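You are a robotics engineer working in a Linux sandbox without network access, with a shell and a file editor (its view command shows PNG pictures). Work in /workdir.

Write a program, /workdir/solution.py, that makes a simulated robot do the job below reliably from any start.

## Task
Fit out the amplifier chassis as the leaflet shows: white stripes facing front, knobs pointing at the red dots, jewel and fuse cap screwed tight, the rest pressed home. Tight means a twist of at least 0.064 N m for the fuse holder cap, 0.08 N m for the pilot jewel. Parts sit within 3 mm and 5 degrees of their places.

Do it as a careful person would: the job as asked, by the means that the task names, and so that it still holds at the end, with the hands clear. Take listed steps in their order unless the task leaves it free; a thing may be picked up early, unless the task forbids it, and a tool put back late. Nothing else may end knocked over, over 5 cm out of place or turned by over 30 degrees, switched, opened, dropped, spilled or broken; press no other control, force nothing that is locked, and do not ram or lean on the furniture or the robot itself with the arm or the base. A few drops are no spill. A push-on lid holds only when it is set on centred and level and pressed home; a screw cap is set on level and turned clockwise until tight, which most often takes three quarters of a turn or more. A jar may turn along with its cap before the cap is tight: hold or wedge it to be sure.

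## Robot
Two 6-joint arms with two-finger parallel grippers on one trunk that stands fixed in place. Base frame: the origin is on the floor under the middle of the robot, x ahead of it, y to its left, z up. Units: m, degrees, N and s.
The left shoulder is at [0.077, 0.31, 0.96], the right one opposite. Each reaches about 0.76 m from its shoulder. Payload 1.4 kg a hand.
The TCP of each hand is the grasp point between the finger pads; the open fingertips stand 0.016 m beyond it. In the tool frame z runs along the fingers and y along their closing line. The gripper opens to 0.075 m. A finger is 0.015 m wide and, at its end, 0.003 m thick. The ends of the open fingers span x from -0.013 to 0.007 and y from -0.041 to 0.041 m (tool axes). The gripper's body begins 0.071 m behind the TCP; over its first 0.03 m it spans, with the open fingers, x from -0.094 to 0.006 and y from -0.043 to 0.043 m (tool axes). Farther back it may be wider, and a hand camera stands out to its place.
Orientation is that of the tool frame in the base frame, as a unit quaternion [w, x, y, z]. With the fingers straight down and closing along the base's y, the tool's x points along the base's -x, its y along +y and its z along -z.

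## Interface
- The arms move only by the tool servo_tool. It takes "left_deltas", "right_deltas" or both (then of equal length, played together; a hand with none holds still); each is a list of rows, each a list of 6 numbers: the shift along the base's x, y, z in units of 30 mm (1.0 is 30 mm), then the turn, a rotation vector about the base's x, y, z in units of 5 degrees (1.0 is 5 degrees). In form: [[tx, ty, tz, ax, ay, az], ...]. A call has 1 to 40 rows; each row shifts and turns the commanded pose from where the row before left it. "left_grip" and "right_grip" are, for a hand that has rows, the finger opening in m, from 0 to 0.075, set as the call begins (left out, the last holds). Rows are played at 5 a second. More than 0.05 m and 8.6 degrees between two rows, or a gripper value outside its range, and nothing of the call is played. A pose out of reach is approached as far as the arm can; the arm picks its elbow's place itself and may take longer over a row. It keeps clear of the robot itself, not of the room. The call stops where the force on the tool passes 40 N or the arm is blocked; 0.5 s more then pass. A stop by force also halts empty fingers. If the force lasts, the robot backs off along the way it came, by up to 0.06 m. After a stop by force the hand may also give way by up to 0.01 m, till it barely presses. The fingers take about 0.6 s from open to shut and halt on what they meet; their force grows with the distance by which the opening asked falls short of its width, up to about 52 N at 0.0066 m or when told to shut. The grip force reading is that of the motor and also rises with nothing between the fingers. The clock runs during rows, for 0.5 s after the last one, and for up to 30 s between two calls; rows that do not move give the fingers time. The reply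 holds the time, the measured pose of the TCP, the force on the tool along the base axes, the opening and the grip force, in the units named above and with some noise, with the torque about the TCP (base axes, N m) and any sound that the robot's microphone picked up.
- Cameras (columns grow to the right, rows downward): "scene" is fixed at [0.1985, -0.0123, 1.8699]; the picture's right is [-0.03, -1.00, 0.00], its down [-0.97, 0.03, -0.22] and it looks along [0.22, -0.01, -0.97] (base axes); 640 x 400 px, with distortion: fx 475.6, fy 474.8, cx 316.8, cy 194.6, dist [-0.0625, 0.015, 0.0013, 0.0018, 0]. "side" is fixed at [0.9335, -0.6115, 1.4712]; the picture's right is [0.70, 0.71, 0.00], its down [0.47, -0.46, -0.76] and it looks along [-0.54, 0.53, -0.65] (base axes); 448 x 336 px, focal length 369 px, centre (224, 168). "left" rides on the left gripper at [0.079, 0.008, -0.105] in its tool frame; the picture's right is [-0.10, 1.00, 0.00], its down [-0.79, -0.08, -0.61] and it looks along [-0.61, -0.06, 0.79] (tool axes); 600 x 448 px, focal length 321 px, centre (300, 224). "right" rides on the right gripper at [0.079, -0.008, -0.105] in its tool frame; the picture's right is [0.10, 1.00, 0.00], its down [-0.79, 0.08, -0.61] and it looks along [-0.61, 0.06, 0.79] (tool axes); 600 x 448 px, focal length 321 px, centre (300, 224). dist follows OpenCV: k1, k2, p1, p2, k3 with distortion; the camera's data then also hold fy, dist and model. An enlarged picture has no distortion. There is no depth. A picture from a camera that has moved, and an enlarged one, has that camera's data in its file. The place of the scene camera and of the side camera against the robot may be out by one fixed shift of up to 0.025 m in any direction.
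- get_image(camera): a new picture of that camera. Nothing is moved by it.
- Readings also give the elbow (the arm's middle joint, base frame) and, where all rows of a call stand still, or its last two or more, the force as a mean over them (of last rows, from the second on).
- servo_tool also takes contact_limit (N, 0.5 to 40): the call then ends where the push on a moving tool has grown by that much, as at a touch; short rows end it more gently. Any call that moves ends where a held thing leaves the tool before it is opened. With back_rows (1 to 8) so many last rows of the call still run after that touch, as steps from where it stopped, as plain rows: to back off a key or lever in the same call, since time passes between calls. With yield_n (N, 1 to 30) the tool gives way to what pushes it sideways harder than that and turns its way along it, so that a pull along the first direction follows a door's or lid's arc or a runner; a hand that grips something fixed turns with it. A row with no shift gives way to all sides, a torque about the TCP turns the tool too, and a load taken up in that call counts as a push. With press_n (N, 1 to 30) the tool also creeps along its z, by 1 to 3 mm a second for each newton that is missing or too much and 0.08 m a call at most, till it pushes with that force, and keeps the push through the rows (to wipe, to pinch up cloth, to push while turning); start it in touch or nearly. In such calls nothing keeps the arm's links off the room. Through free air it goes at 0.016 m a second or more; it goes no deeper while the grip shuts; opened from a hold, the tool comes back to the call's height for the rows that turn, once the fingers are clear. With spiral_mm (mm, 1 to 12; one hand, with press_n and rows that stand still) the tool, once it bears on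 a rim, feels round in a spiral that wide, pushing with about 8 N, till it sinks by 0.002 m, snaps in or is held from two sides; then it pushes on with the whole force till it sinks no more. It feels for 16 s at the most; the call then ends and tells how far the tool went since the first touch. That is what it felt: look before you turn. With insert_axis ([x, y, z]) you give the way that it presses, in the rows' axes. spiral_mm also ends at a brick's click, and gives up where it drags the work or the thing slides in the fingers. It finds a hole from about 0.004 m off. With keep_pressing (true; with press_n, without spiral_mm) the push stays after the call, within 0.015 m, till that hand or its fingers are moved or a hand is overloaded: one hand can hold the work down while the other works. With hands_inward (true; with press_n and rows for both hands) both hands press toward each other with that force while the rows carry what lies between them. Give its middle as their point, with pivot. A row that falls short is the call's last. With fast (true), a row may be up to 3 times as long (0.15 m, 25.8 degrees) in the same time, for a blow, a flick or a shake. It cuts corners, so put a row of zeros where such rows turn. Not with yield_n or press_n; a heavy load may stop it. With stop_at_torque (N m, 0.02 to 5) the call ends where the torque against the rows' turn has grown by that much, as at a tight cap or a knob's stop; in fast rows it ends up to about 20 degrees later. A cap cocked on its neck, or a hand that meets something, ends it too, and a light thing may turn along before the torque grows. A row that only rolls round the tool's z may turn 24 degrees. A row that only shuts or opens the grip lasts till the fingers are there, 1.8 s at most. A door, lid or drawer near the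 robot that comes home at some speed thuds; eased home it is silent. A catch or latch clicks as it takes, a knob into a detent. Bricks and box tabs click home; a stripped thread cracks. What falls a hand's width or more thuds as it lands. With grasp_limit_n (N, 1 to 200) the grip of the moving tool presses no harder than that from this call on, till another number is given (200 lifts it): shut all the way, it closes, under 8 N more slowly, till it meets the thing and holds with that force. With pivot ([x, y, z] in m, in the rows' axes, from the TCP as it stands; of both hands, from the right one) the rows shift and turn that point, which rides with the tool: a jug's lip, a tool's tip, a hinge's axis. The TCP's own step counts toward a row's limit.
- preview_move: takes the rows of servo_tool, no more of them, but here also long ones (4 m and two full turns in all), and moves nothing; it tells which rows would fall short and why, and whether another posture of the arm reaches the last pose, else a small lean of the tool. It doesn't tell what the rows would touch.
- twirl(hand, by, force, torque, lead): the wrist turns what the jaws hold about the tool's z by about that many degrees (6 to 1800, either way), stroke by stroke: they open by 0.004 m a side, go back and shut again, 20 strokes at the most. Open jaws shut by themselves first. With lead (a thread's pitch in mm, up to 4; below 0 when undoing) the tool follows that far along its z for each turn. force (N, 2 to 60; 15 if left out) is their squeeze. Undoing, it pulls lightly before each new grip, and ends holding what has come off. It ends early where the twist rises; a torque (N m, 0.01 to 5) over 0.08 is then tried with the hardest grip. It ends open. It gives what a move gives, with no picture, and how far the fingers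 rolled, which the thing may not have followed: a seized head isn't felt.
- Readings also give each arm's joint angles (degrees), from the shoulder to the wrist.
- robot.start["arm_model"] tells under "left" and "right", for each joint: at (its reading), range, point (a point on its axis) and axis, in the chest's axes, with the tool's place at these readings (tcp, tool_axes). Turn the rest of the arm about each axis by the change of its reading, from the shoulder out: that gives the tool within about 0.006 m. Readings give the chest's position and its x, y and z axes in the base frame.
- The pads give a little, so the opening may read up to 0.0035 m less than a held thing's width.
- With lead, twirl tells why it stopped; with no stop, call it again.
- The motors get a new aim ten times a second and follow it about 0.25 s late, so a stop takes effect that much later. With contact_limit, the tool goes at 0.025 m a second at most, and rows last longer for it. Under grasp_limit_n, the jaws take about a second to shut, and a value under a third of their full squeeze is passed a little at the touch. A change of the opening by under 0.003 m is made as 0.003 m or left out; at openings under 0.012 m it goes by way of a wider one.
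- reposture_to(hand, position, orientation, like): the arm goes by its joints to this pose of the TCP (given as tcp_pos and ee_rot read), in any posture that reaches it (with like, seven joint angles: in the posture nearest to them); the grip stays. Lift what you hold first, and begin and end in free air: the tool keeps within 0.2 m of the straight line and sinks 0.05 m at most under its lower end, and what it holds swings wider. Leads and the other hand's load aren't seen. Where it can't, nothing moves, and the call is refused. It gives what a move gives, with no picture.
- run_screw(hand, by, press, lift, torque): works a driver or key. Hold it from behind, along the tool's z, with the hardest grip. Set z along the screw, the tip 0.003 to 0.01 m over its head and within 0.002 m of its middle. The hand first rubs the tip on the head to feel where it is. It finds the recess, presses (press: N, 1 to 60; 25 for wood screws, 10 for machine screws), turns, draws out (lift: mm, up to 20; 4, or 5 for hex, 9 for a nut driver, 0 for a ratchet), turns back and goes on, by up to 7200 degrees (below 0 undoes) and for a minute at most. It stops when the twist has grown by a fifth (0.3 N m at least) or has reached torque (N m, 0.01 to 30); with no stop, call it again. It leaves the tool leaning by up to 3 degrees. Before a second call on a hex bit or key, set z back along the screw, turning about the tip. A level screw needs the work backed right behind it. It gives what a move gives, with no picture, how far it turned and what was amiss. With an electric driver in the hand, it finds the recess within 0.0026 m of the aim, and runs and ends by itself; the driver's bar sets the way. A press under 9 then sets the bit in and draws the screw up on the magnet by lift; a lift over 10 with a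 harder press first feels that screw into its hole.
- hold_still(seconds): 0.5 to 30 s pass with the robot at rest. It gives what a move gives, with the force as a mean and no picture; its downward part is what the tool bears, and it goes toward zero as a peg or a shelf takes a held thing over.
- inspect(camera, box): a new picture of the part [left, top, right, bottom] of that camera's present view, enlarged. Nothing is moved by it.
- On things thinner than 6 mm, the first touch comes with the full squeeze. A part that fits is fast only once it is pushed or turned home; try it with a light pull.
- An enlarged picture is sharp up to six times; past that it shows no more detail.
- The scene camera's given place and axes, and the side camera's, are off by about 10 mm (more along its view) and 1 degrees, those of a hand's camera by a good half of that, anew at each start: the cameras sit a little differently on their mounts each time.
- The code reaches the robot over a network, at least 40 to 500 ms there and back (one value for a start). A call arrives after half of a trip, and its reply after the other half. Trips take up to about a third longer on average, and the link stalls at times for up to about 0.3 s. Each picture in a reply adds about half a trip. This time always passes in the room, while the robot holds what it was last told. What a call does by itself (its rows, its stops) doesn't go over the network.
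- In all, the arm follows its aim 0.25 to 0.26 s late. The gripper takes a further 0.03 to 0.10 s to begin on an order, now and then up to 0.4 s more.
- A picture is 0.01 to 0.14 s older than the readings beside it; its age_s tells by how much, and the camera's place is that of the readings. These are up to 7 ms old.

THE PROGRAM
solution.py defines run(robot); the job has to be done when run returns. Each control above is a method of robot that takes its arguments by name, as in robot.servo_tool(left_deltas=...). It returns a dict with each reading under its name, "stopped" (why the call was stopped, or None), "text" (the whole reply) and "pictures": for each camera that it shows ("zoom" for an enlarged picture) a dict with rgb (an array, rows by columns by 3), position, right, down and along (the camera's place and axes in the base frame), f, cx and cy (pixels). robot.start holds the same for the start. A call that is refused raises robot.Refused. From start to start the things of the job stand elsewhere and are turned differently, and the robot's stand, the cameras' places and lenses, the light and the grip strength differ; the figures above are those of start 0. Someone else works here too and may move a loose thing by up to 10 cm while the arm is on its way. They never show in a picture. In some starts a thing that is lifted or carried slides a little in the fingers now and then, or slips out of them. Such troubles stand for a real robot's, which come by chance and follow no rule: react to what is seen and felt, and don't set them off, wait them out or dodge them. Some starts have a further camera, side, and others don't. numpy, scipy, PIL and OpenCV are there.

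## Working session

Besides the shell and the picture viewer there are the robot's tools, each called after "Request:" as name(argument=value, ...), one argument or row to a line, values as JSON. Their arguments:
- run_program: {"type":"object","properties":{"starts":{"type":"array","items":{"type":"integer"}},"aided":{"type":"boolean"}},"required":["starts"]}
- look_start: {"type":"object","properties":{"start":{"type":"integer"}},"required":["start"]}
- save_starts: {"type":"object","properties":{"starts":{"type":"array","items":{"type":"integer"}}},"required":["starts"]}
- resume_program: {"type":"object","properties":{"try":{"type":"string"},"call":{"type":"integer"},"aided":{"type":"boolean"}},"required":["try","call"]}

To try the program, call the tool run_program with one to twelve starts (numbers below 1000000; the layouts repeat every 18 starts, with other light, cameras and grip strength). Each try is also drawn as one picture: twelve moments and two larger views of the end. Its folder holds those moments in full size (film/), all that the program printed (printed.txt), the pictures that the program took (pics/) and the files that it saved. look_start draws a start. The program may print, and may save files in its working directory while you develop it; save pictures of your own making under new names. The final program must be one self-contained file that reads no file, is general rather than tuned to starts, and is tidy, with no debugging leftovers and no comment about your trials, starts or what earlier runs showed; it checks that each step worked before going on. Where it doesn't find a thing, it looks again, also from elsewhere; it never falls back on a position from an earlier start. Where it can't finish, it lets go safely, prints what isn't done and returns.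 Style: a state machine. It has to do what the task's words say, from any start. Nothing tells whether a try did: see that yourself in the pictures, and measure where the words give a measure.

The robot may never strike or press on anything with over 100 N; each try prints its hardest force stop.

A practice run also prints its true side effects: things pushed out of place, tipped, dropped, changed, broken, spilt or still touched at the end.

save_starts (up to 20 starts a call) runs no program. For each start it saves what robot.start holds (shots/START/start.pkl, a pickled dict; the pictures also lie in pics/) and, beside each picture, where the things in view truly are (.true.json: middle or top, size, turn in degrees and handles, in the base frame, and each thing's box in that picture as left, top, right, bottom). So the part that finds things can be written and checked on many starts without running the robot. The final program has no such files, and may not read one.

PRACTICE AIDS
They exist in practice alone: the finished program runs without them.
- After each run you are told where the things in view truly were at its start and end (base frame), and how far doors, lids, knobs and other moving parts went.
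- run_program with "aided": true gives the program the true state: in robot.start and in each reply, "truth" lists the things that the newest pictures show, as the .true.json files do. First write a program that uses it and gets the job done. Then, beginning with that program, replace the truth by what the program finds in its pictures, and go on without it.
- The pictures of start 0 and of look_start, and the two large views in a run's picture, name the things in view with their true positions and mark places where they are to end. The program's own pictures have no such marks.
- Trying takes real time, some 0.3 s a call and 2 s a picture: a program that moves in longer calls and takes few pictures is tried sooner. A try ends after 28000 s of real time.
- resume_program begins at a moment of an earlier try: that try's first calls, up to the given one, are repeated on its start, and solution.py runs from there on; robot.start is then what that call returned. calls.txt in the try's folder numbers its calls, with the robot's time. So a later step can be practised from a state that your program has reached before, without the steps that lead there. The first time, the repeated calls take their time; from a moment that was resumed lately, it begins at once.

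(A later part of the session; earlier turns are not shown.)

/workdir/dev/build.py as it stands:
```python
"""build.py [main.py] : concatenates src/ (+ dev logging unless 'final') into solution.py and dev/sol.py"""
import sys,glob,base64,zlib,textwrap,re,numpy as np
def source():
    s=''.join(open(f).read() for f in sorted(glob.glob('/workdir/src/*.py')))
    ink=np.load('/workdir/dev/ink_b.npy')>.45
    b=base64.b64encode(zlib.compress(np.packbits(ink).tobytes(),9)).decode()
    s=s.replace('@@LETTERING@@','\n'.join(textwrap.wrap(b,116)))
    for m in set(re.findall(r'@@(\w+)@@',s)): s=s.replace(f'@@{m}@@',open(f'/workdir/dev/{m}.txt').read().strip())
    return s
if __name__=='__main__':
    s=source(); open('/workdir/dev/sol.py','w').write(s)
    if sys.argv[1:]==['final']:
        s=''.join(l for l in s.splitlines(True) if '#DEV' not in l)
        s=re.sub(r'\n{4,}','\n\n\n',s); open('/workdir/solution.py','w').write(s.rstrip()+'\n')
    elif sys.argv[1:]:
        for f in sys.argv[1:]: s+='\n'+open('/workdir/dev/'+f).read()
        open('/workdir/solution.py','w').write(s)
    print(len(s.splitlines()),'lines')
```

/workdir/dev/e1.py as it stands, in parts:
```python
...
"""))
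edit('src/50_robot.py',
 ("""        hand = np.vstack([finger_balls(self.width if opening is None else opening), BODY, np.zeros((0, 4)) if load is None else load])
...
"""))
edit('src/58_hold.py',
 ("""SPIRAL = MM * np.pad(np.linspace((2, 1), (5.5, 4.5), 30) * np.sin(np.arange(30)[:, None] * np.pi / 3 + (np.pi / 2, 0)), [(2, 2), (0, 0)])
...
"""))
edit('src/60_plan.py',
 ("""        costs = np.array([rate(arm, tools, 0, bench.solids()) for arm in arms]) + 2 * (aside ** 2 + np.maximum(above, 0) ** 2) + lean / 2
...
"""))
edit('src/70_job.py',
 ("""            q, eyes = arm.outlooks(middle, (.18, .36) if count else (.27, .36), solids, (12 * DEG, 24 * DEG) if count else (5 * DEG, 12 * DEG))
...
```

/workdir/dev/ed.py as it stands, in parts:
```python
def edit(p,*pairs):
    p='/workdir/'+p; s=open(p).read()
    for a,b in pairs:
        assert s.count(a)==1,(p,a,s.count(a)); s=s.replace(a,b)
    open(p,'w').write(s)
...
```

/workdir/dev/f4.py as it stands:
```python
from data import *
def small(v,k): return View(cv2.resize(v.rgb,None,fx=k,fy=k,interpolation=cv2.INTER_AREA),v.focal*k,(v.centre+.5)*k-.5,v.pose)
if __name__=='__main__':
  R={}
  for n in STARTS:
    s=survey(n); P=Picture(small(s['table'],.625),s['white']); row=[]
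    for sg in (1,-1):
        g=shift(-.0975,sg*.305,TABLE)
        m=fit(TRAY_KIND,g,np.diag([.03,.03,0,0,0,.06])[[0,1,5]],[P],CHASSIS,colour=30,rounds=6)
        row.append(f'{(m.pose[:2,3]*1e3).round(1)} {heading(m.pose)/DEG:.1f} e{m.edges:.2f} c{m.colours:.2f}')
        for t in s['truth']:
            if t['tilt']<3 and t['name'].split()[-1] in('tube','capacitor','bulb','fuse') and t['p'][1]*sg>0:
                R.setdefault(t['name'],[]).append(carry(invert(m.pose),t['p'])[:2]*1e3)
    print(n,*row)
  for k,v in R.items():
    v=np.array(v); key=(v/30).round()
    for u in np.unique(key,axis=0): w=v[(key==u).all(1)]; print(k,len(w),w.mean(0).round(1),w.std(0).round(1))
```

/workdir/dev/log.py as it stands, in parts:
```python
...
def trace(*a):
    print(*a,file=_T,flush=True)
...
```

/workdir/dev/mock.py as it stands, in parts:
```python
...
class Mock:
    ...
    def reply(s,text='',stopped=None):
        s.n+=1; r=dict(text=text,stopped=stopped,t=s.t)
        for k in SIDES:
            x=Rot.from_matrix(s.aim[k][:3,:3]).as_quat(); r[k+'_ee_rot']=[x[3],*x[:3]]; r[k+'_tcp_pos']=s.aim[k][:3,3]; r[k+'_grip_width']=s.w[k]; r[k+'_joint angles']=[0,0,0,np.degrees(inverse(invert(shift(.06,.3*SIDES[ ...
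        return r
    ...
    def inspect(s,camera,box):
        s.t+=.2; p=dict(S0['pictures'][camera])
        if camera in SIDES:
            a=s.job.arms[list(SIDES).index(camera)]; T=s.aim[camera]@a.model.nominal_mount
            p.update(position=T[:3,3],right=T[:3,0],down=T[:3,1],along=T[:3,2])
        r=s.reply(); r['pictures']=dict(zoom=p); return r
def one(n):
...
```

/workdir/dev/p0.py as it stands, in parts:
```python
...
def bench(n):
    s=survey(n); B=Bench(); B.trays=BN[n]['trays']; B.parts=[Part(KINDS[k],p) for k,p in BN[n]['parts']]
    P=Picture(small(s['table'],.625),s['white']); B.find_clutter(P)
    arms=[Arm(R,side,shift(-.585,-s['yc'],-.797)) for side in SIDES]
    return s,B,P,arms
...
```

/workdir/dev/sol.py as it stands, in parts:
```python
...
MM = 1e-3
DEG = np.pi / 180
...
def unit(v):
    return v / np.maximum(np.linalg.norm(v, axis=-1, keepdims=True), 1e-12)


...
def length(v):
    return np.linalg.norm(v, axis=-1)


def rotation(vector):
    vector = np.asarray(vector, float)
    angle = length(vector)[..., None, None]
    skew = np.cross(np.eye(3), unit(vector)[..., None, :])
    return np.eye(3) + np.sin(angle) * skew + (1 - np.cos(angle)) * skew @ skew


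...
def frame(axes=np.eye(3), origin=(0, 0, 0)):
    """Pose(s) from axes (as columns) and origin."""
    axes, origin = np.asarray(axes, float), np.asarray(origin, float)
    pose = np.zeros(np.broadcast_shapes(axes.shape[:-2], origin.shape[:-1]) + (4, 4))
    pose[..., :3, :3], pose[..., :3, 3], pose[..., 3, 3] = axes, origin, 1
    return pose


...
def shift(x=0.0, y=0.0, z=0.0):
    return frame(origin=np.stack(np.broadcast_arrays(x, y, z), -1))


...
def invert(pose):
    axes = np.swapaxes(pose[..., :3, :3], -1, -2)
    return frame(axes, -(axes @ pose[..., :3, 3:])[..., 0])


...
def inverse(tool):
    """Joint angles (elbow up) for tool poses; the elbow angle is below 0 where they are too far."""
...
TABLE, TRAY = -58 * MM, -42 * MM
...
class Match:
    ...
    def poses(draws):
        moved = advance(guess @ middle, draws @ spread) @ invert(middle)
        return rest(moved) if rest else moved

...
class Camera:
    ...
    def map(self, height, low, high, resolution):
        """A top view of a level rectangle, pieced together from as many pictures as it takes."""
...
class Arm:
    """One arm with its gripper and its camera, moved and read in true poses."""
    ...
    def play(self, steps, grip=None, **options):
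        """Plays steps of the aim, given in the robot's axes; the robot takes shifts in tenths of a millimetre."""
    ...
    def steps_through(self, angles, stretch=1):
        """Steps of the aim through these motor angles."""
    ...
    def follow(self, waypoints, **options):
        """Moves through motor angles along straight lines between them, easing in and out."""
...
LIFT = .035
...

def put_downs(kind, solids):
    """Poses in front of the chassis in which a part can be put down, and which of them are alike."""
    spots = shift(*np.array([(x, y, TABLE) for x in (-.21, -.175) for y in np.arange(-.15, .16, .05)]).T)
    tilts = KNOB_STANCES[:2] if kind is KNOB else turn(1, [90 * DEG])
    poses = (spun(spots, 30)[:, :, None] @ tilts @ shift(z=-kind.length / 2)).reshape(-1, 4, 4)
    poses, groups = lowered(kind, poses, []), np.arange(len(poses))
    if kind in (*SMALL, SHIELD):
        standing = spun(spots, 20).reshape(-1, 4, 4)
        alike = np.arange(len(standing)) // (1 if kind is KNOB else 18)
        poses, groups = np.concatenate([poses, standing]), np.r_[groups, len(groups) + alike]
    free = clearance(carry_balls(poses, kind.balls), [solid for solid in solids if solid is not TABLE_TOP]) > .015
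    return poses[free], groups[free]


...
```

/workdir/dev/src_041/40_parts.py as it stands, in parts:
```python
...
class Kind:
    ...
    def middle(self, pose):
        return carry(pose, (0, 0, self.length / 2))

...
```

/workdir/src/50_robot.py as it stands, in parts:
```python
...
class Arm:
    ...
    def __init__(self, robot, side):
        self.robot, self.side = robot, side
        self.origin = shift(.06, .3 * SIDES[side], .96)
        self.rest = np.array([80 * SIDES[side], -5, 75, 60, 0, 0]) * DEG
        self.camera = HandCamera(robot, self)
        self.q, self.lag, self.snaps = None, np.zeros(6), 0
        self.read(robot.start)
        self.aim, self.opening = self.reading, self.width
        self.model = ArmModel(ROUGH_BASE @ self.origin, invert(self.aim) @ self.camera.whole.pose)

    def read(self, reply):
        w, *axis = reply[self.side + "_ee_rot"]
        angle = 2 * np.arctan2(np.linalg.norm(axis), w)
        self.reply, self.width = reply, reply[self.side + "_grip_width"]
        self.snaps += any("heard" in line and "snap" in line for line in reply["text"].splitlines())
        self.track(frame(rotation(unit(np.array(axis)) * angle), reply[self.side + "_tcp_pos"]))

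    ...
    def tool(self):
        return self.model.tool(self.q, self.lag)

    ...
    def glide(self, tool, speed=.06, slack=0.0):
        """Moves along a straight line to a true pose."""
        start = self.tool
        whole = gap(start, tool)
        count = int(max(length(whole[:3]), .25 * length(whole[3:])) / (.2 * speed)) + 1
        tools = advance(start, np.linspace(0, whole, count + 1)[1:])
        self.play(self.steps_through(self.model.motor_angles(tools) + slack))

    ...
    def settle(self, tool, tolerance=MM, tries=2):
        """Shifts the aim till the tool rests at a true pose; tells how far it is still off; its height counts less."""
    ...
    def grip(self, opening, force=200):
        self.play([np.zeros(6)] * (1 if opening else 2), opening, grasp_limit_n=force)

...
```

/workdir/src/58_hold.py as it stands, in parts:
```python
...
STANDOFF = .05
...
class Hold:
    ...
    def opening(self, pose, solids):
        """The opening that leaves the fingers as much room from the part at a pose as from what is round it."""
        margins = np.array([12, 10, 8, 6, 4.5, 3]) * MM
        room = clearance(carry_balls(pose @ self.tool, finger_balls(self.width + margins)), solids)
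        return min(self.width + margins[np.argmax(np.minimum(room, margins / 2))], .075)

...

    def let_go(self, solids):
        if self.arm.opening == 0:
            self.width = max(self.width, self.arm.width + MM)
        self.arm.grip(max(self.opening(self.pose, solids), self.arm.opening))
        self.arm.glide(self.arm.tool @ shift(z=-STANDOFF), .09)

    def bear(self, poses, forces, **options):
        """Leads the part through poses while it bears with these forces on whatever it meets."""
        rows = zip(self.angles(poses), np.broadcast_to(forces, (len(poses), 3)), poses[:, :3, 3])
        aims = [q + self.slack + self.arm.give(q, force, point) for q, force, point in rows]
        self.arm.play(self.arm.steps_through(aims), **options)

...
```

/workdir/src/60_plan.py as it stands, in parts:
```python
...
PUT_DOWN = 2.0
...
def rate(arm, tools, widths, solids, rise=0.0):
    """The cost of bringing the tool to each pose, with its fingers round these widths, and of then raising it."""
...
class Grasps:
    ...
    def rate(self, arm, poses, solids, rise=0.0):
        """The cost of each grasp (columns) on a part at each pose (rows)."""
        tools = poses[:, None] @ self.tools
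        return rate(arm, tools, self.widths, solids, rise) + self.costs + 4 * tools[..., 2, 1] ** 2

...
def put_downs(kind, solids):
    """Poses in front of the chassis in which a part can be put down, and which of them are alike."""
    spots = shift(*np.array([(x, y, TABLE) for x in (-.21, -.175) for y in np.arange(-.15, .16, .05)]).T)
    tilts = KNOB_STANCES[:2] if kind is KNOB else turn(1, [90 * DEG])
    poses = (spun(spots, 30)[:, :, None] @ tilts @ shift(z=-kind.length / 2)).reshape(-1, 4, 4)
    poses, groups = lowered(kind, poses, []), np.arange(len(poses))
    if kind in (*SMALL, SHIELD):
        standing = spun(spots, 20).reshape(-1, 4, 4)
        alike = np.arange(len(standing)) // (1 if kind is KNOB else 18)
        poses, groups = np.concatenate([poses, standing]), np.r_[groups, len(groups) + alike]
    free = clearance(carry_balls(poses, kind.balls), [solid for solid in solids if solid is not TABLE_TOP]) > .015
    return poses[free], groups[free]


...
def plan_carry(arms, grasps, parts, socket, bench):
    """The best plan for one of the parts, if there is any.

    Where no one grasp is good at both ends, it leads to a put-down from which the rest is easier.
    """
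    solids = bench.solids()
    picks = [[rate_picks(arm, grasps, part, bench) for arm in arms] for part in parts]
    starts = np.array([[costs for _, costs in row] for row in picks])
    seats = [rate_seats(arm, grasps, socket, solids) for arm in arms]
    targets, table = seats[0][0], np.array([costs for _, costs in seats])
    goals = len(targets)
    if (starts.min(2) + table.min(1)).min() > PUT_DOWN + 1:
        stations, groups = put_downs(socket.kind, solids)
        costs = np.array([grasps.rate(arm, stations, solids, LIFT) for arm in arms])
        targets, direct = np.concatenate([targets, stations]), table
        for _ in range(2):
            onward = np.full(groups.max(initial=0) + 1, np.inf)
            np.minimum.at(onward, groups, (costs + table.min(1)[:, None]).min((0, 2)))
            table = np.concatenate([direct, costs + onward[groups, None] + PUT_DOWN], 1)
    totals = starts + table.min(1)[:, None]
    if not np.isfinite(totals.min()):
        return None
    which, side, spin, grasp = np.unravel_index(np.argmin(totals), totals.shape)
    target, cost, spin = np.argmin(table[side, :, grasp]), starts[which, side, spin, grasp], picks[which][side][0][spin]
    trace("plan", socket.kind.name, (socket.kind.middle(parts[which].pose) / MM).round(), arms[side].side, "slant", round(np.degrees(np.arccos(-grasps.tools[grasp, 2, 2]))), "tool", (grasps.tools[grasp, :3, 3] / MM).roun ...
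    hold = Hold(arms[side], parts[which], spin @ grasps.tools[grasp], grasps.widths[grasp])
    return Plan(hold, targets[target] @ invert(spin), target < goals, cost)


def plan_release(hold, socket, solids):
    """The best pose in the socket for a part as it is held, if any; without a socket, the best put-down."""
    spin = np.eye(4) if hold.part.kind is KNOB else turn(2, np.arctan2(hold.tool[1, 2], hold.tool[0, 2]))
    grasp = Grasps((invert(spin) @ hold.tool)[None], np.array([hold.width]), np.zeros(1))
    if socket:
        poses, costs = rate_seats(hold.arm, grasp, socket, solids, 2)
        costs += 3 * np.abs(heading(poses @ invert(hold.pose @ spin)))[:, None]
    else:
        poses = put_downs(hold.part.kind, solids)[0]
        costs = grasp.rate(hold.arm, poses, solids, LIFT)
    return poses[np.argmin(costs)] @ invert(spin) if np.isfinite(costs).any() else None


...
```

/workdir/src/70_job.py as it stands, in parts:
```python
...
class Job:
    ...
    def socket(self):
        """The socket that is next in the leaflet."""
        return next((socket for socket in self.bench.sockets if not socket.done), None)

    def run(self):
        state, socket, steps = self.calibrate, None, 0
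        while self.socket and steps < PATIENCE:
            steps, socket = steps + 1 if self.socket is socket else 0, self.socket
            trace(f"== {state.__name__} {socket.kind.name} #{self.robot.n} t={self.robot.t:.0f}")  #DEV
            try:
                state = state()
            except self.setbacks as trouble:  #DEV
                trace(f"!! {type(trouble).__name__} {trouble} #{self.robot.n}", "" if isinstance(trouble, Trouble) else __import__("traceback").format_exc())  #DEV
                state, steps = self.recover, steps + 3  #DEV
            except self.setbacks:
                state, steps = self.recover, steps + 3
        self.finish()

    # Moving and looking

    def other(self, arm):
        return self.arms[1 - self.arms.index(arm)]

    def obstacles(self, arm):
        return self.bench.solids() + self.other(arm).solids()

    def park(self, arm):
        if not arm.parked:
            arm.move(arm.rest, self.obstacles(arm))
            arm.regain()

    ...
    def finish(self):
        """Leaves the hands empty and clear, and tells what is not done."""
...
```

```bash
cd /workdir && cat runs/0[34]*/trace.txt | grep "^plan.*via" | sed -E 's/^plan ([a-z ]*) \[.*total ([0-9.]*) via \[ *(-?[0-9]*)\. .*/\1 \3/' | sort | uniq -c | sort -k2 | head -40; cat runs/042*/trace.txt | grep -c "^== put_down"; cat src/55_bench.py | sed -n 1,110p
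```

```text
      2 can capacitor -175
      2 can capacitor -210
      6 fuse holder cap -210
      1 mains fuse -175
     13 mains fuse -210
      1 pilot bulb -210
      8 pilot jewel -210
     27 pointer knob -175
     11 pointer knob -210
      8 power tube -175
     74 power tube -210
      3 preamp tube -175
     92 preamp tube -210
      1 rectifier tube -175
     58 rectifier tube -210
     35 tube shield -175
    157 tube shield -210
52
# ---------------------------------------------------------------------------------------------
# The bench: where everything is
# ---------------------------------------------------------------------------------------------

# Where a part's foot is when it stands in a hole of the left or the right tray, in that tray's frame.
TRAY_HOLES = {
    RECTIFIER: [(0, x, y, 5) for x in (94, 14) for y in (-45, 45)],
    POWER: [(0, x, y, 5) for x in (94, 14) for y in (-45, 45)],
    CAPACITOR: [(0, x, y, 6) for x in (94, 14) for y in (-45, 45)],
    PREAMP: [(0, -75.5, y, 10) for y in (-60, 0, 60)],
    FUSE: [(1, -25.4, 60, 5)],
    BULB: [(1, -25.4, -20, 7)],
}
COUNTS = {CAPACITOR: 1, RECTIFIER: 1, POWER: 2, SHIELD: 3, JEWEL: 1, KNOB: 3, CAP: 1, PREAMP: 3, BULB: 1, FUSE: 1}


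@dataclass(eq=False)
class Part:
    """One part, with the close pictures that show it where it is and the tool poses that failed to take it.

    It has no pose while it is carried or lost.
    """
    kind: Kind
    pose: np.ndarray = None
    taken_from: np.ndarray = None
    pictures: list = field(default_factory=list)
    failures: list = field(default_factory=list)

    @property
    def handled(self):
        return self.taken_from is not None

    @property
    def solids(self):
        return [] if self.pose is None else self.kind.solids(self.pose)

    def moved(self, pose):
        self.pose, self.pictures = pose, []


@dataclass(eq=False)
class Socket:
    """Where a part goes, and how high its foot is on the rim, surely inside, free to be let go, and home.

    It is `fast` once the part has snapped in or has been screwed tight, and `done` once that has been checked.
    `screwed` is how far the part has been screwed in, and `angle` how far it was last seen turned from its place.
    """
    kind: Kind
    x: float
    y: float
    rim: float
    inside: float
    free: float
    home: float
    part: Part = None
    fast: bool = False
    done: bool = False
    screwed: float = 0.0
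    angle: float = 0.0

    def pose(self, height):
        return shift(self.x, self.y, height)

    def holds(self, pose):
        """Whether a part at that pose is in the socket."""
        return upright(pose) and pose[2, 3] < self.inside and np.hypot(*pose[:2, 3] - (self.x, self.y)) < 3 * MM

    def take(self, part, pose):
        self.part, self.screwed, part.failures = part, 0.0, []
        part.moved(self.pose(self.home + MM) @ turn(2, heading(pose)))


def leaflet():
    """The sockets in the order of the leaflet."""
    steps = [
        (RECTIFIER, OCTAL_SOCKETS[:1], 12.5, 8, 2, 1),
        (POWER, OCTAL_SOCKETS[1:3], 12.5, 8, 2, 1),
        (PREAMP, NOVAL_SOCKETS, 9, 6, 3, 2),
        (SHIELD, NOVAL_SOCKETS, 56, 30, 3, 1),
        (BULB, [PILOT], 10, 6, 2, 1),
        (FUSE, [FUSE_HOLDER], 10, 3, -4, -12),
        (CAPACITOR, OCTAL_SOCKETS[3:], 12.5, 9, 2, 1),
        (JEWEL, [PILOT], 10, 7.8, 7, 4),
        (CAP, [FUSE_HOLDER], 10, 7.8, 7, 4),
        (KNOB, SHAFTS, 13.5, 9, 4, 3),
    ]
    return [Socket(kind, *MM * np.array([*place, *heights])) for kind, places, *heights in steps for place in places]


def plausible(match):
    """Whether a match is good enough to tell that a part is there."""
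    return match.share > .3 and match.edges > .08 and match.edges + .3 * match.colours > .2


def sharp(match):
    """Whether a match is good enough to place a part that is known to be there."""
    return match.share > .15 and match.edges > .11


class Bench:
    def __init__(self):
        self.trays = [shift(-.097, .305 * side, TABLE) for side in SIDES.values()]
        self.parts = [Part(kind) for kind, count in COUNTS.items() for _ in range(count)]
        self.sockets = leaflet()
        self.clutter = []
        self.ghosts = []  # kinds and poses of parts that a closer look did not bear out
        self.mistaken = False  # whether there is a new one of these
        self.first = None  # the first picture from above
        self.changed = None  # where the latest one differs from that, or shows nothing
```

```bash
cd /workdir/dev && cat mock.py | head -70; cat ed.py
```

```text
"kinematic dry run of the job: no vision, perfect arm"
from data import *
import sol, traceback, collections
from multiprocessing import Pool
from scipy.spatial.transform import Rotation as Rot
cv2.setNumThreads(1)
from f4 import small
sol.STIFFNESS=sol.STIFFNESS*30
BN=pickle.load(open('bench.pkl','rb')); S0=pickle.load(open('/workdir/shots/0/start.pkl','rb'))
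class Mock:
    class Refused(Exception): pass
    def __init__(s):
        s.start=S0; s.n=0; s.t=0; s.w={k:.075 for k in SIDES}; s.aim={}; s.turned=0
        for k in SIDES:
            w,*v=S0[k+'_ee_rot']; s.aim[k]=frame(Rot.from_quat([*v,w]).as_matrix(),S0[k+'_tcp_pos'])
    def reply(s,text='',stopped=None):
        s.n+=1; r=dict(text=text,stopped=stopped,t=s.t)
        for k in SIDES:
            x=Rot.from_matrix(s.aim[k][:3,:3]).as_quat(); r[k+'_ee_rot']=[x[3],*x[:3]]; r[k+'_tcp_pos']=s.aim[k][:3,3]; r[k+'_grip_width']=s.w[k]; r[k+'_joint angles']=[0,0,0,np.degrees(inverse(invert(shift(.06,.3*SIDES[k],.96))@s.aim[k])[2])+13.8,0,0,0]; r[k+'_wrist_torque']=[0,0,0]
        return r
    def servo_tool(s,**o):
        stop=None
        for k in SIDES:
            if k+'_deltas' in o:
                rows=np.array(o[k+'_deltas'])*Arm.ROW; m=3 if o.get('fast') else 1
                assert len(rows)<=40 and length(rows[:,:3]).max()<.05*m and length(rows[:,3:]).max()<8.6*DEG*m
                for r in rows: s.aim[k]=advance(s.aim[k],r)
                s.t+=.2*len(rows)+.7
                q=inverse(invert(shift(.06,.3*SIDES[k],.96))@s.aim[k])
                if joint_room(q)<-1*DEG and not o.get('fast'): sol.trace('!! limit',k,(q/DEG).round())
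                if k+'_grip' in o: s.w[k]=o[k+'_grip'] or (s.job.hold.width-.001 if s.job.hold else 0); s.t+=.5
                if 'stop_at_torque' in o:
                    stop='torque'
                    for r in rows[::-1]: s.aim[k]=advance(s.aim[k],-r)
        return s.reply('heard: snap' if o.get('fast') else '',stop)
    def reposture_to(s,**o): return s.reply()
    def inspect(s,camera,box):
        s.t+=.2; p=dict(S0['pictures'][camera])
        if camera in SIDES:
            a=s.job.arms[list(SIDES).index(camera)]; T=s.aim[camera]@a.model.nominal_mount
            p.update(position=T[:3,3],right=T[:3,0],down=T[:3,1],along=T[:3,2])
        r=s.reply(); r['pictures']=dict(zoom=p); return r
def one(n):
    sol.print=lambda *a:None
    s=survey(n); R=Mock(); J=R.job=Job(R); B=J.bench; log=[]; sol.trace=lambda *a:log.append(' '.join(map(str,a))); rng=np.random.default_rng(n)
    true=shift(-.585,-s['yc'],-.797)
    J.scene.pose=true@J.scene.whole.pose; J.scene.register=lambda L:True; J.scene.map=lambda *a:s['table']
    for c in (J.scene,*[a.camera for a in J.arms]): c.whites=[s['white']]
    J.lettering.refine=lambda v,*a:(v.pose,np.eye(6)*1e-8,30); J.lettering.locate=J.lettering.refine; J.lettering.drift=lambda v:None
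    B.trays=BN[n]['trays']; B.parts=[Part(KINDS[k],p) for k,p in BN[n]['parts']]; B.find_clutter(Picture(small(s['table'],.625),s['white']))
    B.find_trays=B.find_clutter=lambda p:None; mem={}
    def update(p):
        for part in B.loose():
            if part.pose is None and part in mem: part.moved(mem.pop(part))
    B.update=update
    pd=sol.plan_drag
    def drag(arms,g,part,b):
        r=pd(arms,g,part,b)
        if r: mem[part]=shift(*r[3]*.92)@part.pose
        return r
    sol.plan_drag=drag
    good=lambda p:Match(p,1,.5,.5,1)
    sol.fit=lambda kind,g,*a,**k:good(g); B.refit=lambda part,pics:good(part.pose); B.search=lambda *a:None
    seen={}
    def st(kind,pose,*a):
        if J.socket not in seen: seen[J.socket]=1; a=rng.uniform(-3.1,3.1); return wrap(a-heading(pose)) if abs(a)<1.2 else None
        seen[J.socket]+=1; return 0 if seen[J.socket]>2 else rng.uniform(-1,1)
    sol.stripe_turn=st; sol.wrong_way_round=lambda *a:False
    t0=time.process_time()
    try: J.run()
def edit(p,*pairs):
    p='/workdir/'+p; s=open(p).read()
    for a,b in pairs:
        assert s.count(a)==1,(p,a,s.count(a)); s=s.replace(a,b)
    open(p,'w').write(s)
def between(p,a,b,new):
    p='/workdir/'+p; s=open(p).read(); i=s.index(a); j=s.index(b,i+1) if b else len(s); open(p,'w').write(s[:i]+new+s[j:])
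```

```bash
cd /workdir/dev && sed -n 70,100p mock.py; export OMP_NUM_THREADS=1 OPENBLAS_NUM_THREADS=1
python3 - <<'EOF'
from ed import edit
edit('src/50_robot.py',
("""        self.q, self.lag, self.snaps = None, np.zeros(6), 0
""","""        self.q, self.lag = None, np.zeros(6)
        self.snaps, self.pops = 0, []  # how many parts it has heard go home, and where it was when any came loose
"""),
("""        self.snaps += any("heard" in line and "snap" in line for line in reply["text"].splitlines())
""","""        heard = "".join(line for line in reply["text"].splitlines() if "heard" in line)
        self.snaps += "snap" in heard
        if "pop" in heard:
            self.pops.append(self.tool[:2, 3])
"""))
edit('src/58_hold.py',
("""    def let_go(self, solids):
        if self.arm.opening == 0:
            self.width = max(self.width, self.arm.width + MM)
        self.arm.grip(max(self.opening(self.pose, solids), self.arm.opening))
        self.arm.glide(self.arm.tool @ shift(z=-STANDOFF), .09)
""","""    def let_go(self, solids):
        \"\"\"Opens the fingers and draws them back; if the arm springs aside, they are first centred on the part again.\"\"\"
        arm, held = self.arm, self.arm.tool
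        if arm.opening == 0:
            self.width = max(self.width, arm.width + MM)
        arm.grip(max(self.opening(self.pose, solids), arm.opening))
        trace(f"  sprang {(invert(held) @ arm.tool)[1, 3] / MM:.1f} room {(arm.width - self.width) / 2 / MM:.1f}")  #DEV
        arm.settle(arm.tool @ shift(y=(invert(arm.tool) @ held)[1, 3]), 1.5 * MM)
        trace(f"  centred {(invert(held) @ arm.tool)[1, 3] / MM:.1f}")  #DEV
        arm.glide(arm.tool @ shift(z=-STANDOFF), .09)
"""))
edit('src/70_job.py',
("""            except self.setbacks:
                state, steps = self.recover, steps + 3
        self.finish()
""","""            except self.setbacks:
                state, steps = self.recover, steps + 3
            if not self.hold and self.heed_pops():
                state = self.survey
        self.finish()

    def heed_pops(self):
        \"\"\"Tells whether a part was heard to come loose; the one nearest to the hand is then to be fastened anew.\"\"\"
        filled, heard = [socket for socket in reversed(self.bench.sockets) if socket.part], False
        for arm in self.arms:
            while arm.pops and filled:
                place, heard = arm.pops.pop(), True
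                nearest = min(filled, key=lambda socket: length(place - (socket.x, socket.y)))
                nearest.fast = nearest.done = False
        return heard
"""))
EOF
cd .. && python3 dev/build.py log.py && cd dev && (time python3 mock.py > mock_a.out 2>&1); tail -22 mock_a.out | cut -c1-200
```

```text
    try: J.run()
    except Exception: log.append('!!'+traceback.format_exc()[-500:])
    sol.plan_drag=pd
    T=collections.Counter(); last=None
    for l in log:
        if l.startswith('=='):
            t=float(l.split('t=')[1])
            if last: T[last[0]]+=t-last[1]
            last=l.split()[1],t
    out=[]; cur=''
    for l in log:
        if l.startswith('=='): cur=l
        if VERB: out.append(l)
        elif l.startswith('!!'): out.append(f'   {cur} {l}')
    return out[:4000 if VERB else 3]+[f'{n} done {sum(s.done for s in B.sockets)} t={R.t:.0f} calls {R.n} cpu {time.process_time()-t0:.0f} '+' '.join(f'{k}:{v:.0f}' for k,v in T.items())]
VERB='-v' in sys.argv
if __name__=='__main__':
    for o in Pool(2).map(one,[int(a) for a in sys.argv[1:] if a!='-v'] or STARTS,1): print('\n'.join(o))
2658 lines
0 done 17 t=1862 calls 993 cpu 40 calibrate:76 survey:128 choose:6 pick:263 put_down:51 seat:733 inspect:52 fasten:318 tick_off:0 screw:225
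19 done 17 t=1840 calls 982 cpu 39 calibrate:75 survey:132 choose:1 pick:263 put_down:47 seat:736 inspect:52 fasten:291 tick_off:0 screw:233
20 done 17 t=1839 calls 985 cpu 41 calibrate:78 survey:137 choose:5 pick:255 seat:726 inspect:49 fasten:298 tick_off:0 put_down:47 screw:235
21 done 17 t=1889 calls 1005 cpu 46 calibrate:72 survey:155 choose:5 pick:298 put_down:70 seat:730 inspect:53 fasten:249 tick_off:0 drag:20 screw:226
22 done 17 t=1824 calls 967 cpu 38 calibrate:76 survey:132 choose:3 pick:254 seat:728 inspect:55 fasten:306 tick_off:0 put_down:35 screw:225
23 done 17 t=1828 calls 967 cpu 41 calibrate:76 survey:144 choose:4 pick:266 seat:726 inspect:55 fasten:277 tick_off:0 put_down:46 screw:225
24 done 17 t=1836 calls 968 cpu 43 calibrate:82 survey:140 choose:4 pick:282 put_down:63 seat:730 inspect:47 fasten:256 tick_off:0 screw:222
25 done 17 t=1829 calls 963 cpu 42 calibrate:76 survey:136 choose:3 pick:266 put_down:50 seat:726 inspect:53 fasten:285 tick_off:0 screw:225
26 done 17 t=1808 calls 956 cpu 41 calibrate:76 survey:142 choose:5 pick:263 seat:727 inspect:48 fasten:266 tick_off:0 put_down:45 screw:226
27 done 17 t=1857 calls 996 cpu 40 calibrate:75 survey:133 choose:5 pick:262 put_down:56 seat:726 inspect:55 fasten:306 tick_off:0 screw:229
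28 done 17 t=1988 calls 1057 cpu 52 calibrate:76 survey:168 choose:3 pick:327 put_down:99 seat:724 inspect:56 fasten:280 tick_off:0 drag:19 screw:225
29 done 17 t=1845 calls 982 cpu 39 calibrate:78 survey:142 choose:3 pick:278 seat:735 inspect:44 fasten:263 tick_off:0 put_down:58 screw:235
30 done 17 t=1804 calls 965 cpu 36 calibrate:78 survey:115 choose:6 pick:234 seat:731 inspect:49 fasten:323 tick_off:0 put_down:26 screw:233
31 done 17 t=1814 calls 951 cpu 39 calibrate:76 survey:139 choose:4 pick:266 put_down:48 seat:728 inspect:47 fasten:270 tick_off:0 screw:226
32 done 17 t=1876 calls 995 cpu 41 calibrate:76 survey:154 choose:8 pick:297 put_down:71 seat:718 inspect:55 fasten:261 tick_off:0 screw:226
33 done 17 t=1776 calls 935 cpu 34 calibrate:76 survey:137 choose:5 pick:253 put_down:38 seat:722 inspect:51 fasten:260 tick_off:0 screw:225
34 done 17 t=1834 calls 967 cpu 38 calibrate:76 survey:137 choose:9 pick:263 put_down:46 seat:729 inspect:54 fasten:284 tick_off:0 screw:226
35 done 17 t=1868 calls 1005 cpu 41 calibrate:78 survey:140 choose:6 pick:274 put_down:61 seat:727 inspect:49 fasten:291 tick_off:0 screw:233
real	6m17.249s
user	11m42.607s
sys	0m33.429s
```

```bash
cd /workdir/dev && export OMP_NUM_THREADS=1 OPENBLAS_NUM_THREADS=1 && cat > pd1.py <<'EOF'
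"compare plan totals for different put-down rows"
import sys; sys.argv=sys.argv[:1]
import mock, sol, inspect, numpy as np, pickle
from mock import *
src=inspect.getsource(sol.put_downs)
def variant(xs):
    d={}; exec(src.replace('(-.21, -.175)',repr(xs)),sol.__dict__,d); return d['put_downs']
SETS=[(-.21,-.175),(-.175,),(-.16,),(-.175,-.15),(-.16,-.14)]
V=[variant(x) for x in SETS]
orig=sol.plan_carry
def go(n):
    res=[]
    def pc(*a):
        old=sol.trace; lines=[]; sol.trace=lambda *t:lines.append(' '.join(map(str,t)))
        sol.put_downs=V[0]; p=orig(*a)
        if p and not p.direct:
            row=[float(lines[-1].split('total')[1].split()[0])]
            for v in V[1:]:
                sol.put_downs=v; q=orig(*a); row.append(float(lines[-1].split('total')[1].split()[0]) if q else 99)
            res.append((n,a[3].kind.name,row))
        sol.put_downs=V[0]; sol.trace=old; return p
    sol.plan_carry=pc; mock.one(n); return res
if __name__=='__main__':
    R=sum(Pool(2).map(go,[0,20,21,24,28,29,32,35],1),[])
    print(SETS)
    for r in R: print(r[0],r[1],r[2][0],np.round(np.array(r[2][1:])-r[2][0],2))
EOF
time python3 pd1.py 2>&1 | tail -50
```

```text
[(-0.21, -0.175), (-0.175,), (-0.16,), (-0.175, -0.15), (-0.16, -0.14)]
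0 rectifier tube 3.26 [0.03 0.03 0.03 0.03]
0 power tube 4.9 [0.05 0.06 0.05 0.06]
0 tube shield 3.92 [0.04 0.04 0.04 0.04]
0 tube shield 4.01 [0.02 0.03 0.02 0.03]
20 power tube 3.97 [0.   0.02 0.   0.02]
20 preamp tube 4.71 [0.   0.08 0.   0.08]
20 tube shield 3.99 [0.02 0.03 0.02 0.03]
20 tube shield 4.88 [0.28 0.14 0.28 0.14]
21 rectifier tube 3.15 [0.01 0.03 0.01 0.03]
21 power tube 3.45 [0.01 0.04 0.01 0.04]
21 preamp tube 8.04 [0.08 0.1  0.08 0.1 ]
21 tube shield 3.76 [0.03 0.05 0.03 0.05]
21 tube shield 3.96 [0.04 0.05 0.04 0.05]
21 tube shield 6.67 [0.46 0.75 0.46 0.75]
24 rectifier tube 3.15 [0.02 0.03 0.02 0.03]
24 power tube 3.4 [0.02 0.05 0.02 0.05]
24 preamp tube 5.41 [0.09 0.1  0.09 0.1 ]
24 tube shield 3.97 [0.07 0.08 0.07 0.08]
24 tube shield 6.33 [0.02 0.03 0.02 0.03]
28 rectifier tube 3.11 [0.02 0.06 0.02 0.06]
28 power tube 4.67 [0.04 0.07 0.04 0.07]
28 preamp tube 4.61 [0.05 0.06 0.05 0.06]
28 preamp tube 5.43 [0.14 0.47 0.14 0.47]
28 preamp tube 8.2 [0.08 0.09 0.08 0.09]
28 tube shield 3.91 [0.04 0.04 0.04 0.04]
28 tube shield 4.7 [0.04 0.04 0.04 0.04]
28 tube shield 5.55 [0.08 0.09 0.08 0.09]
29 power tube 5.69 [0.15 0.16 0.15 0.16]
29 preamp tube 4.64 [0.   0.08 0.   0.08]
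29 tube shield 3.55 [0.05 0.06 0.05 0.06]
29 tube shield 4.56 [0.02 0.03 0.02 0.03]
29 tube shield 4.12 [0.02 0.03 0.02 0.03]
32 rectifier tube 3.01 [0.  0.1 0.  0.1]
32 power tube 4.56 [0.04 0.06 0.04 0.06]
32 preamp tube 4.86 [0.08 0.08 0.08 0.08]
32 tube shield 3.65 [0.02 0.03 0.02 0.03]
32 tube shield 3.75 [0.06 0.06 0.06 0.06]
32 tube shield 3.86 [0.02 0.03 0.02 0.03]
35 rectifier tube 3.12 [0.02 0.02 0.02 0.02]
35 preamp tube 4.6 [0.07 0.09 0.07 0.09]
35 preamp tube 5.79 [0.   0.08 0.   0.08]
35 tube shield 3.94 [0.01 0.02 0.01 0.02]
35 tube shield 7.26 [0.   0.08 0.   0.08]
real	4m17.544s
user	7m54.990s
sys	0m27.583s
```

```bash
cd /workdir/dev && python3 - <<'EOF'
from ed import edit
edit('src/60_plan.py',
('''    """Poses in front of the chassis in which a part can be put down, and which of them are alike."""
    spots = shift(*np.array([(x, y, TABLE) for x in (-.21, -.175) for y in np.arange(-.15, .16, .05)]).T)
''','''    """Poses in front of the chassis to put a part down in, which of them are alike, and the cost of the table's edge."""
    spots = shift(*np.array([(x, y, TABLE) for x in (-.2, -.16) for y in np.arange(-.15, .16, .05)]).T)
'''),
('''    return poses[free], groups[free]
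''','''    return poses[free], groups[free], .4 * (kind.middle(poses[free])[:, 0] < -.18)
'''),
('''        stations, groups = put_downs(socket.kind, solids)
''','''        stations, groups, edge = put_downs(socket.kind, solids)
'''),
('''costs + onward[groups, None] + PUT_DOWN], 1)''','''costs + (onward[groups] + edge)[:, None] + PUT_DOWN], 1)'''),
('''        poses = put_downs(hold.part.kind, solids)[0]
        costs = grasp.rate(hold.arm, poses, solids, LIFT)
''','''        poses, _, edge = put_downs(hold.part.kind, solids)
        costs = grasp.rate(hold.arm, poses, solids, LIFT) + edge[:, None]
'''))
EOF
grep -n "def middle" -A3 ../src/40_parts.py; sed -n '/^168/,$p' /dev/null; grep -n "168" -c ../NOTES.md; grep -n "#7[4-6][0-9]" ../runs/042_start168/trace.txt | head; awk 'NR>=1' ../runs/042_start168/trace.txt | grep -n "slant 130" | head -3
```

```text
100:    def middle(self, pose):
101-        return carry(pose, (0, 0, self.length / 2))
102-
103-    def flipped(self, pose):
0
649:== fasten tube shield #742 t=976
661:== tick_off tube shield #749 t=988
662:== survey tube shield #749 t=988
664:== choose tube shield #762 t=999
666:== pick tube shield #762 t=999
670:== choose tube shield #764 t=1008
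672:== pick tube shield #764 t=1008
676:== survey tube shield #766 t=1014
268:plan power tube [ 97. 286. -42.] left slant 130 tool [-5.  0. 19.] roll 0.00 start 0.20 total 3.37 via [-210.  100.  -42.] [-0. -1.  0.]
665:plan tube shield [  52. -246.  -33.] right slant 130 tool [-8.  0.  6.] roll 0.58 start 2.61 total 6.19 via [-210.  -50.  -45.] [0.5 0.9 0. ]
```

```bash
cd /workdir && sed -n 110,249p src/55_bench.py
```

```text
    def loose(self, kind=None):
        """The parts, or those of one kind, that are in no socket."""
        seated = [socket.part for socket in self.sockets]
        return [part for part in self.parts if part not in seated and kind in (None, part.kind)]

    def lost(self, kind=None):
        """Those of them that have no pose; first the ones that have been in a hand."""
        return sorted((part for part in self.loose(kind) if part.pose is None), key=lambda part: not part.handled)

    @property
    def floors(self):
        return [Solid.box((-137.5, -92.5, 0), (137.5, 92.5, 16), tray) for tray in self.trays] + [PLATE]

    def part_solids(self, but=None):
        return [solid for part in self.parts if part is not but for solid in part.solids]

    def solids(self, but=None):
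        """Everything but one part."""
        return CHASSIS + self.floors[:2] + self.clutter + self.part_solids(but)

    def reframe(self, motion):
        """Takes what is not on the chassis over into another frame."""
        self.trays, self.ghosts = [motion @ tray for tray in self.trays], []
        for part in self.loose():
            part.moved(None if part.pose is None else motion @ part.pose)

    def find_trays(self, picture):
        spread = np.diag([.005, .005, 0, 0, 0, .015])[[0, 1, 5]]
        for index, tray in enumerate(self.trays):
            matches = [fit(TRAY_KIND, tray, reach * spread, [picture], CHASSIS, colour=30, rounds=6) for reach in (1, 3, 10)]
            match = max(matches, key=lambda match: match.score)
            if match.edges > .22:
                self.trays[index] = match.pose

    def bare(self, picture):
        """A mask of where the picture shows the table, the trays or the top plate, if not a part still sought."""
        view = picture.view
        mask = np.zeros(picture.shown.shape, np.float32)
        view.paint(mask, TABLE_TOP.top(), 1)
        for floor in self.floors:
            view.paint(mask, floor.corners(1.5 * MM), 0)
            view.paint(mask, floor.top(), 1)
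        labels = [Solid.box((-137, -52, 16), (-118, 52, 16), tray) for tray in self.trays]
        sheets = [LEAFLET.moved(shift(y=y)) for y in (-.035, .035)]
        for solid in FITTINGS + sheets + labels + self.part_solids():
            view.paint(mask, solid.corners(MM), 0)
        for *centre, radius in picture.balls:
            if view.depth(centre) > .05:
                cv2.circle(mask, view.project(centre).astype(int), int((radius + 8 * MM) * view.focal / view.depth(centre)), 0, -1)
        return mask * picture.shown

    def find_clutter(self, picture):
        """Notes whatever else lies on the table, such as the plugs of the test leads, as low boxes."""
        mask = ((picture.ground < .2) & (self.bare(picture) > 0)).astype(np.uint8)
        for floor in self.floors:
            picture.view.paint(mask, floor.corners(8 * MM), 0)
        mask = cv2.morphologyEx(mask, cv2.MORPH_OPEN, np.ones((9, 9), np.uint8))
        self.clutter = []
        for outline in cv2.findContours(mask, cv2.RETR_EXTERNAL, cv2.CHAIN_APPROX_SIMPLE)[0]:
            points = picture.view.on_level(outline[:, 0], TABLE + 5 * MM)[:, :2]
            middle, size, angle = cv2.minAreaRect(points.astype(np.float32))
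            if min(size) < .02:
                self.clutter.append(Solid(shift(*middle, TABLE) @ turn(2, angle * DEG), np.r_[np.array(size) / 2, 9 * MM]))

    def search(self, part, picture, mask=1, hints=()):
        """The best match for a part whose pose is not known: in the picture, where a mask is set, or at a hinted pose."""
        kind, solids, mask = part.kind, self.solids(), self.bare(picture) * mask
        guesses = (guess for guess in candidates(kind, picture, mask, self.floors) if self.possible(part, guess))
        options = [fit_resting(kind, guess, [picture], solids, self.floors) for guess in (*hints, *islice(guesses, 5))]
        self.options = options  #DEV
        options = list(filter(plausible, options))
        for tray, *place in TRAY_HOLES.get(kind, ()):
            hole = self.trays[tray] @ shift(*MM * np.array(place))
            match = judge(kind, hole, [picture], solids, blur=MM)
            if match.share > .3 and match.colours > (-.4 if kind is FUSE else -.1):
                match = fit(kind, hole, freedom(kind, hole, .5 * MM, 0), [picture], solids, rounds=2)
                if sharp(match) if kind is FUSE else plausible(match):  # a fuse has little colour of its own
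                    match.score += .03
                    options = [other for other in options if length(other.pose[:2, 3] - hole[:2, 3]) > .015] + [match]
        return max((match for match in options if self.possible(part, match.pose)), key=lambda match: match.score, default=None)

    def possible(self, part, pose):
        """Whether a part has room to rest at a pose, and what has been seen so far leaves it open that it does."""
        kind, middle = part.kind, part.kind.middle(pose)
        core = carry_balls(pose, kind.balls * (1, 1, 1, .3))
        unsteady = middle[0] < TABLE_TOP.bounds()[0][0] or .88 < abs(pose[2, 2]) < .99
        if unsteady or clearance(core, FITTINGS + self.part_solids()) <= 0:
            return False
        if any(other is kind and upright(ghost) == upright(pose) and length(kind.middle(ghost) - middle) < kind.radius
               for other, ghost in self.ghosts):
            return False
        if not part.handled or length(kind.middle(part.taken_from) - middle) < kind.length / 2:
            return True
        first, middle = self.first, middle[None]
        unchanged = first.read(1 - self.changed, middle[None]).any()
        return not unchanged or hidden(middle, first.view.eye, self.solids(), first.balls).any()

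    def update(self, picture):
        """Forgets the loose parts that the picture does not show where they were, and seeks all that are lost.

        After one part has been mistaken, it also reconsiders those that have not been seen from close up.
        """
        self.first = self.first or picture
        changes = cv2.GaussianBlur(picture.colours - self.first.colours, (0, 0), 1.5) * (1, 2, 2)
        self.changed = cv2.dilate(np.uint8((length(changes) > .17) | (picture.shown == 0)), np.ones((15, 15), np.uint8))
        hints = {part: [part.pose] for part in self.loose() if part.pose is not None}
        for part in hints:
            match = judge(part.kind, part.pose, [picture], self.solids(part), blur=MM)
            if match.share > .5 and (not plausible(match) or (self.mistaken and not part.pictures)):
                trace(f"  gone {part.kind.name} e{match.edges:.2f} c{match.colours:.2f} s{match.share:.2f}")  #DEV
                part.moved(None)
        self.mistaken = False
        for part in self.lost():
            match = self.search(part, picture, self.changed, hints.get(part, ())) if part in hints or part.handled else None
            match = match or self.search(part, picture)
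            part.moved(match and match.pose)
            record("search", part.kind, None, match, [picture])  #DEV

    def doubt(self, part):
        """Takes it that a part is not where it seemed to be."""
        self.ghosts.append((part.kind, part.pose))
        self.mistaken = True
        part.moved(None)

    def refit(self, part, pictures):
        """The match of a loose part near its pose, be it in a hole, on a socket or resting on a floor."""
        kind, pose, solids = part.kind, part.pose, self.solids(part)
        if upright(pose) and abs(lowered(kind, pose, self.floors)[2, 3] - pose[2, 3]) > 3 * MM:
            return fit(kind, pose, freedom(kind, pose, 1.5 * MM, 0), pictures, solids)
        return fit_resting(kind, pose, pictures, solids, self.floors)

    def places(self):
        """A grid of points where a loose part could lie."""
        points = np.stack(np.meshgrid(np.arange(-.26, .16, .02), np.arange(-.56, .57, .02), 0), -1).reshape(-1, 3)
        points[:, 2] = level(points, self.floors) + .012
        points = points[(points[:, 0] < .125) | (np.abs(points[:, 1]) > .2)]
        return points[clearance(np.c_[points, np.zeros(len(points))][:, None], FITTINGS) > 5 * MM]
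```

```bash
cd /workdir && sed -n 660,700p runs/042_start168/trace.txt | cut -c1-200; sed -n 760,767p runs/042_start168/calls.txt; grep -n "tube shield" runs/042_start168/trace.txt | grep "search\|gone" | head -20 | cut -c1-170; tail -5 runs/042_start168/trace.txt | cut -c1-200; cat runs/042_start168/printed.txt | tail -3
```

```text
    pressed z 1.2
== tick_off tube shield #749 t=988
== survey tube shield #749 t=988
  drift 61 [[-0.1, -0.1], [-0.1, -0.2]]
== choose tube shield #762 t=999
plan tube shield [  52. -246.  -33.] right slant 130 tool [-8.  0.  6.] roll 0.58 start 2.61 total 6.19 via [-210.  -50.  -45.] [0.5 0.9 0. ]
== pick tube shield #762 t=999
  bead 0.0
  refit tube shield [  58.2 -246.   -26.1] ax [-0.63 -0.26  0.73] e0.13 c0.22 s1.00 moved [6.  0.4 6.5] 158d ERR [-61.8 -10.   17.9] tilt 43/90 yaw -110.0
  seen tube shield [  58.  -246.1  -25.9] ax [-0.63 -0.26  0.73] e0.23 c0.12 s1.00 moved [-0.2 -0.1  0.2] 0d ERR [-62.  -10.1  18.1] tilt 43/90 yaw -110.0
== choose tube shield #764 t=1008
plan tube shield [  58. -246.  -26.] right slant 42 tool [-1.  0. 53.] roll -0.67 start 1.91 total 2.39 direct
== pick tube shield #764 t=1008
  bead -0.2
  refit tube shield [  58.8 -245.7  -26.2] ax [-0.64 -0.26  0.73] e0.11 c0.02 s1.00 moved [ 0.6  0.3 -0.1] 0d ERR [-129.2  -10.7   17.8] tilt 43/90 yaw -77.0
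  seen tube shield [  58.9 -244.8  -26.1] ax [-0.63 -0.26  0.73] e0.03 c-0.01 s0.98 moved [0.1 0.9 0. ] 0d ERR [-129.1   -9.8   17.9] tilt 43/90 yaw -77.0
== survey tube shield #766 t=1014
  drift 61 [[-0.1, -0.1], [-0.1, -0.2]]
  gone can capacitor e0.26 c0.73 s1.00
  gone pilot jewel e0.37 c0.74 s1.00
  gone pointer knob e0.24 c0.93 s1.00
  gone pointer knob e0.23 c0.96 s1.00
  gone pointer knob e0.20 c0.87 s1.00
  gone fuse holder cap e0.44 c0.83 s1.00
  gone pilot bulb e0.59 c0.98 s0.90
  gone mains fuse e0.42 c-0.04 s0.81
  search can capacitor [-93.8 347.5 -12. ] ax [0. 0. 1.] e0.26 c0.73 s1.00 ERR [0.2 0.5 0. ] tilt 0/0 yaw -91.0
  search tube shield none
  search pilot jewel [-180.8 -350.3  -26. ] ax [0. 0. 1.] e0.37 c0.73 s1.00 ERR [ 1.2 -0.3  0. ] tilt 0/0 yaw -90.0
  search pointer knob [ -61.3 -304.9  -33. ] ax [0. 0. 1.] e0.24 c0.94 s1.00 ERR [-1.3  0.1  0. ] tilt 0/0 yaw -90.0
  search pointer knob [ -61.5 -365.1  -33. ] ax [0. 0. 1.] e0.23 c0.96 s1.00 ERR [ -1.5 -60.1   0. ] tilt 0/0 yaw -90.0
  search pointer knob [ -56.5 -260.4  -33. ] ax [0. 0. 1.] e0.20 c0.87 s1.00 ERR [-0.5 -2.4  0. ] tilt 0/0 yaw -31.0
  search fuse holder cap [-181.5 -264.8  -32. ] ax [0. 0. 1.] e0.44 c0.83 s1.00 ERR [0.5 0.2 0. ] tilt 0/0 yaw -90.0
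  search pilot bulb [-122.2 -325.   -38. ] ax [0. 0. 1.] e0.58 c0.96 s0.90 ERR [-0.2 -0.   0. ] tilt 0/0 yaw -90.0
  search mains fuse [-122.3 -245.   -37. ] ax [0. 0. 1.] e0.34 c-0.02 s0.81 ERR [-0.3 -0.   0. ] tilt 0/0 yaw -90.0
== choose tube shield #777 t=1022
== look_around tube shield #777 t=1022
  vantage 120 0.99
  search tube shield none
== choose tube shield #779 t=1039
== look_around tube shield #779 t=1039
760 999.8 s inspect
761 999.9 s inspect
762 1000.0 s inspect
763 1007.9 s servo_tool
764 1008.0 s inspect
765 1013.9 s servo_tool
766 1014.0 s inspect
767 1021.1 s servo_tool
26:  search tube shield [  52.7 -246.1  -32.8] ax [ 0.91  0.02 -0.42] e0.33 c0.49 s1.00 ERR [ 1.7 -0.1 -0.8] tilt 115/116 yaw -1.0
27:  search tube shield [   0.6 -318.5  -28.5] ax [-0.63  0.78 -0.  ] e0.20 c0.65 s1.00 ERR [ 0.6  0.5 -0.5] tilt 90/90 yaw -141.0
28:  search tube shield [ -86.  -419.7  -44.3] ax [-1.   -0.   -0.01] e0.20 c0.67 s1.00 ERR [ 0.   0.3 -0.3] tilt 90/90 yaw 178.0
687:  search tube shield none
698:  search tube shield none
702:  search tube shield [15.7  0.2 31. ] ax [ 0.  0. -1.] e0.11 c0.60 s0.77 ERR [ 17.7 -19.8  -1. ] tilt 180/0 yaw 104.0
708:  search tube shield none
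712:  search tube shield [-253.4  274.6  -24.5] ax [0.5  0.17 0.85] e0.16 c0.17 s1.00 ERR [-251.4  254.6  -56.5] tilt 32/0 yaw 104.0
718:  search tube shield none
722:  search tube shield [ 17.4 127.6  31. ] ax [ 0.  0. -1.] e0.08 c0.82 s1.00 ERR [ 19.4 107.6  -1. ] tilt 180/0 yaw 104.0
728:  search tube shield none
732:  search tube shield none
736:  search tube shield [ 194.6 -364.8  -44.1] ax [-1.   -0.06  0.01] e0.21 c-0.02 s0.53 ERR [   6.6 -129.8   -0.1] tilt 89/90 yaw -77.0
742:  search tube shield none
746:  search tube shield none
750:  search tube shield none
754:  search tube shield none
758:  search tube shield none
762:  search tube shield [-267.1  272.2  -29.6] ax [ 0.83 -0.02 -0.55] e0.15 c0.29 s0.34 ERR [-265.1  252.2  -61.6] tilt 124/0 yaw 104.0
768:  search tube shield none
== choose tube shield #1179 t=2061
== look_around tube shield #1179 t=2061
  vantage 120 0.46
  search tube shield none
END 1185 2079.5 cpu 292
Not done: tube shield, pilot bulb, mains fuse, can capacitor, pilot jewel, fuse holder cap, pointer knob, pointer knob, pointer knob
```

```bash
cd /workdir && cat > dev/pr2.py <<'EOF'
def run(robot):
    np.set_printoptions(precision=3,suppress=True,linewidth=170)
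    robot.start["pictures"]["right"] = robot.get_image(camera="right")["pictures"]["right"]
    arm = Arm(robot, "right")
    w, *axis = [0.108,0.178,0.936,0.283]
    end = frame(rotation(unit(np.array(axis)) * 2 * np.arctan2(np.linalg.norm(axis), w)), [0.6005,-0.1731,0.8216])
    goal = inverse(invert(arm.origin) @ end)
    q0 = arm.q
    print(goal / DEG, q0 / DEG)
    arm.follow([q0 + .6 * (goal - q0)], grip=.0314)
    for f in [*np.arange(.65, .9, .05), *np.arange(.9, 1.01, .02), 1, 1]:
        r = robot.get_image(camera="scene")
        print(round(f, 2), arm.reading[:3, 3].round(3), [(t["centre"], t["yaw"], t["tilt"]) for t in r.get("truth", []) if t["name"] == "tube shield" and t["centre"][2] < .8])
        arm.play(arm.steps_through([q0 + f * (goal - q0)]))
EOF
python3 dev/build.py pr2.py
```

```text
2624 lines
```

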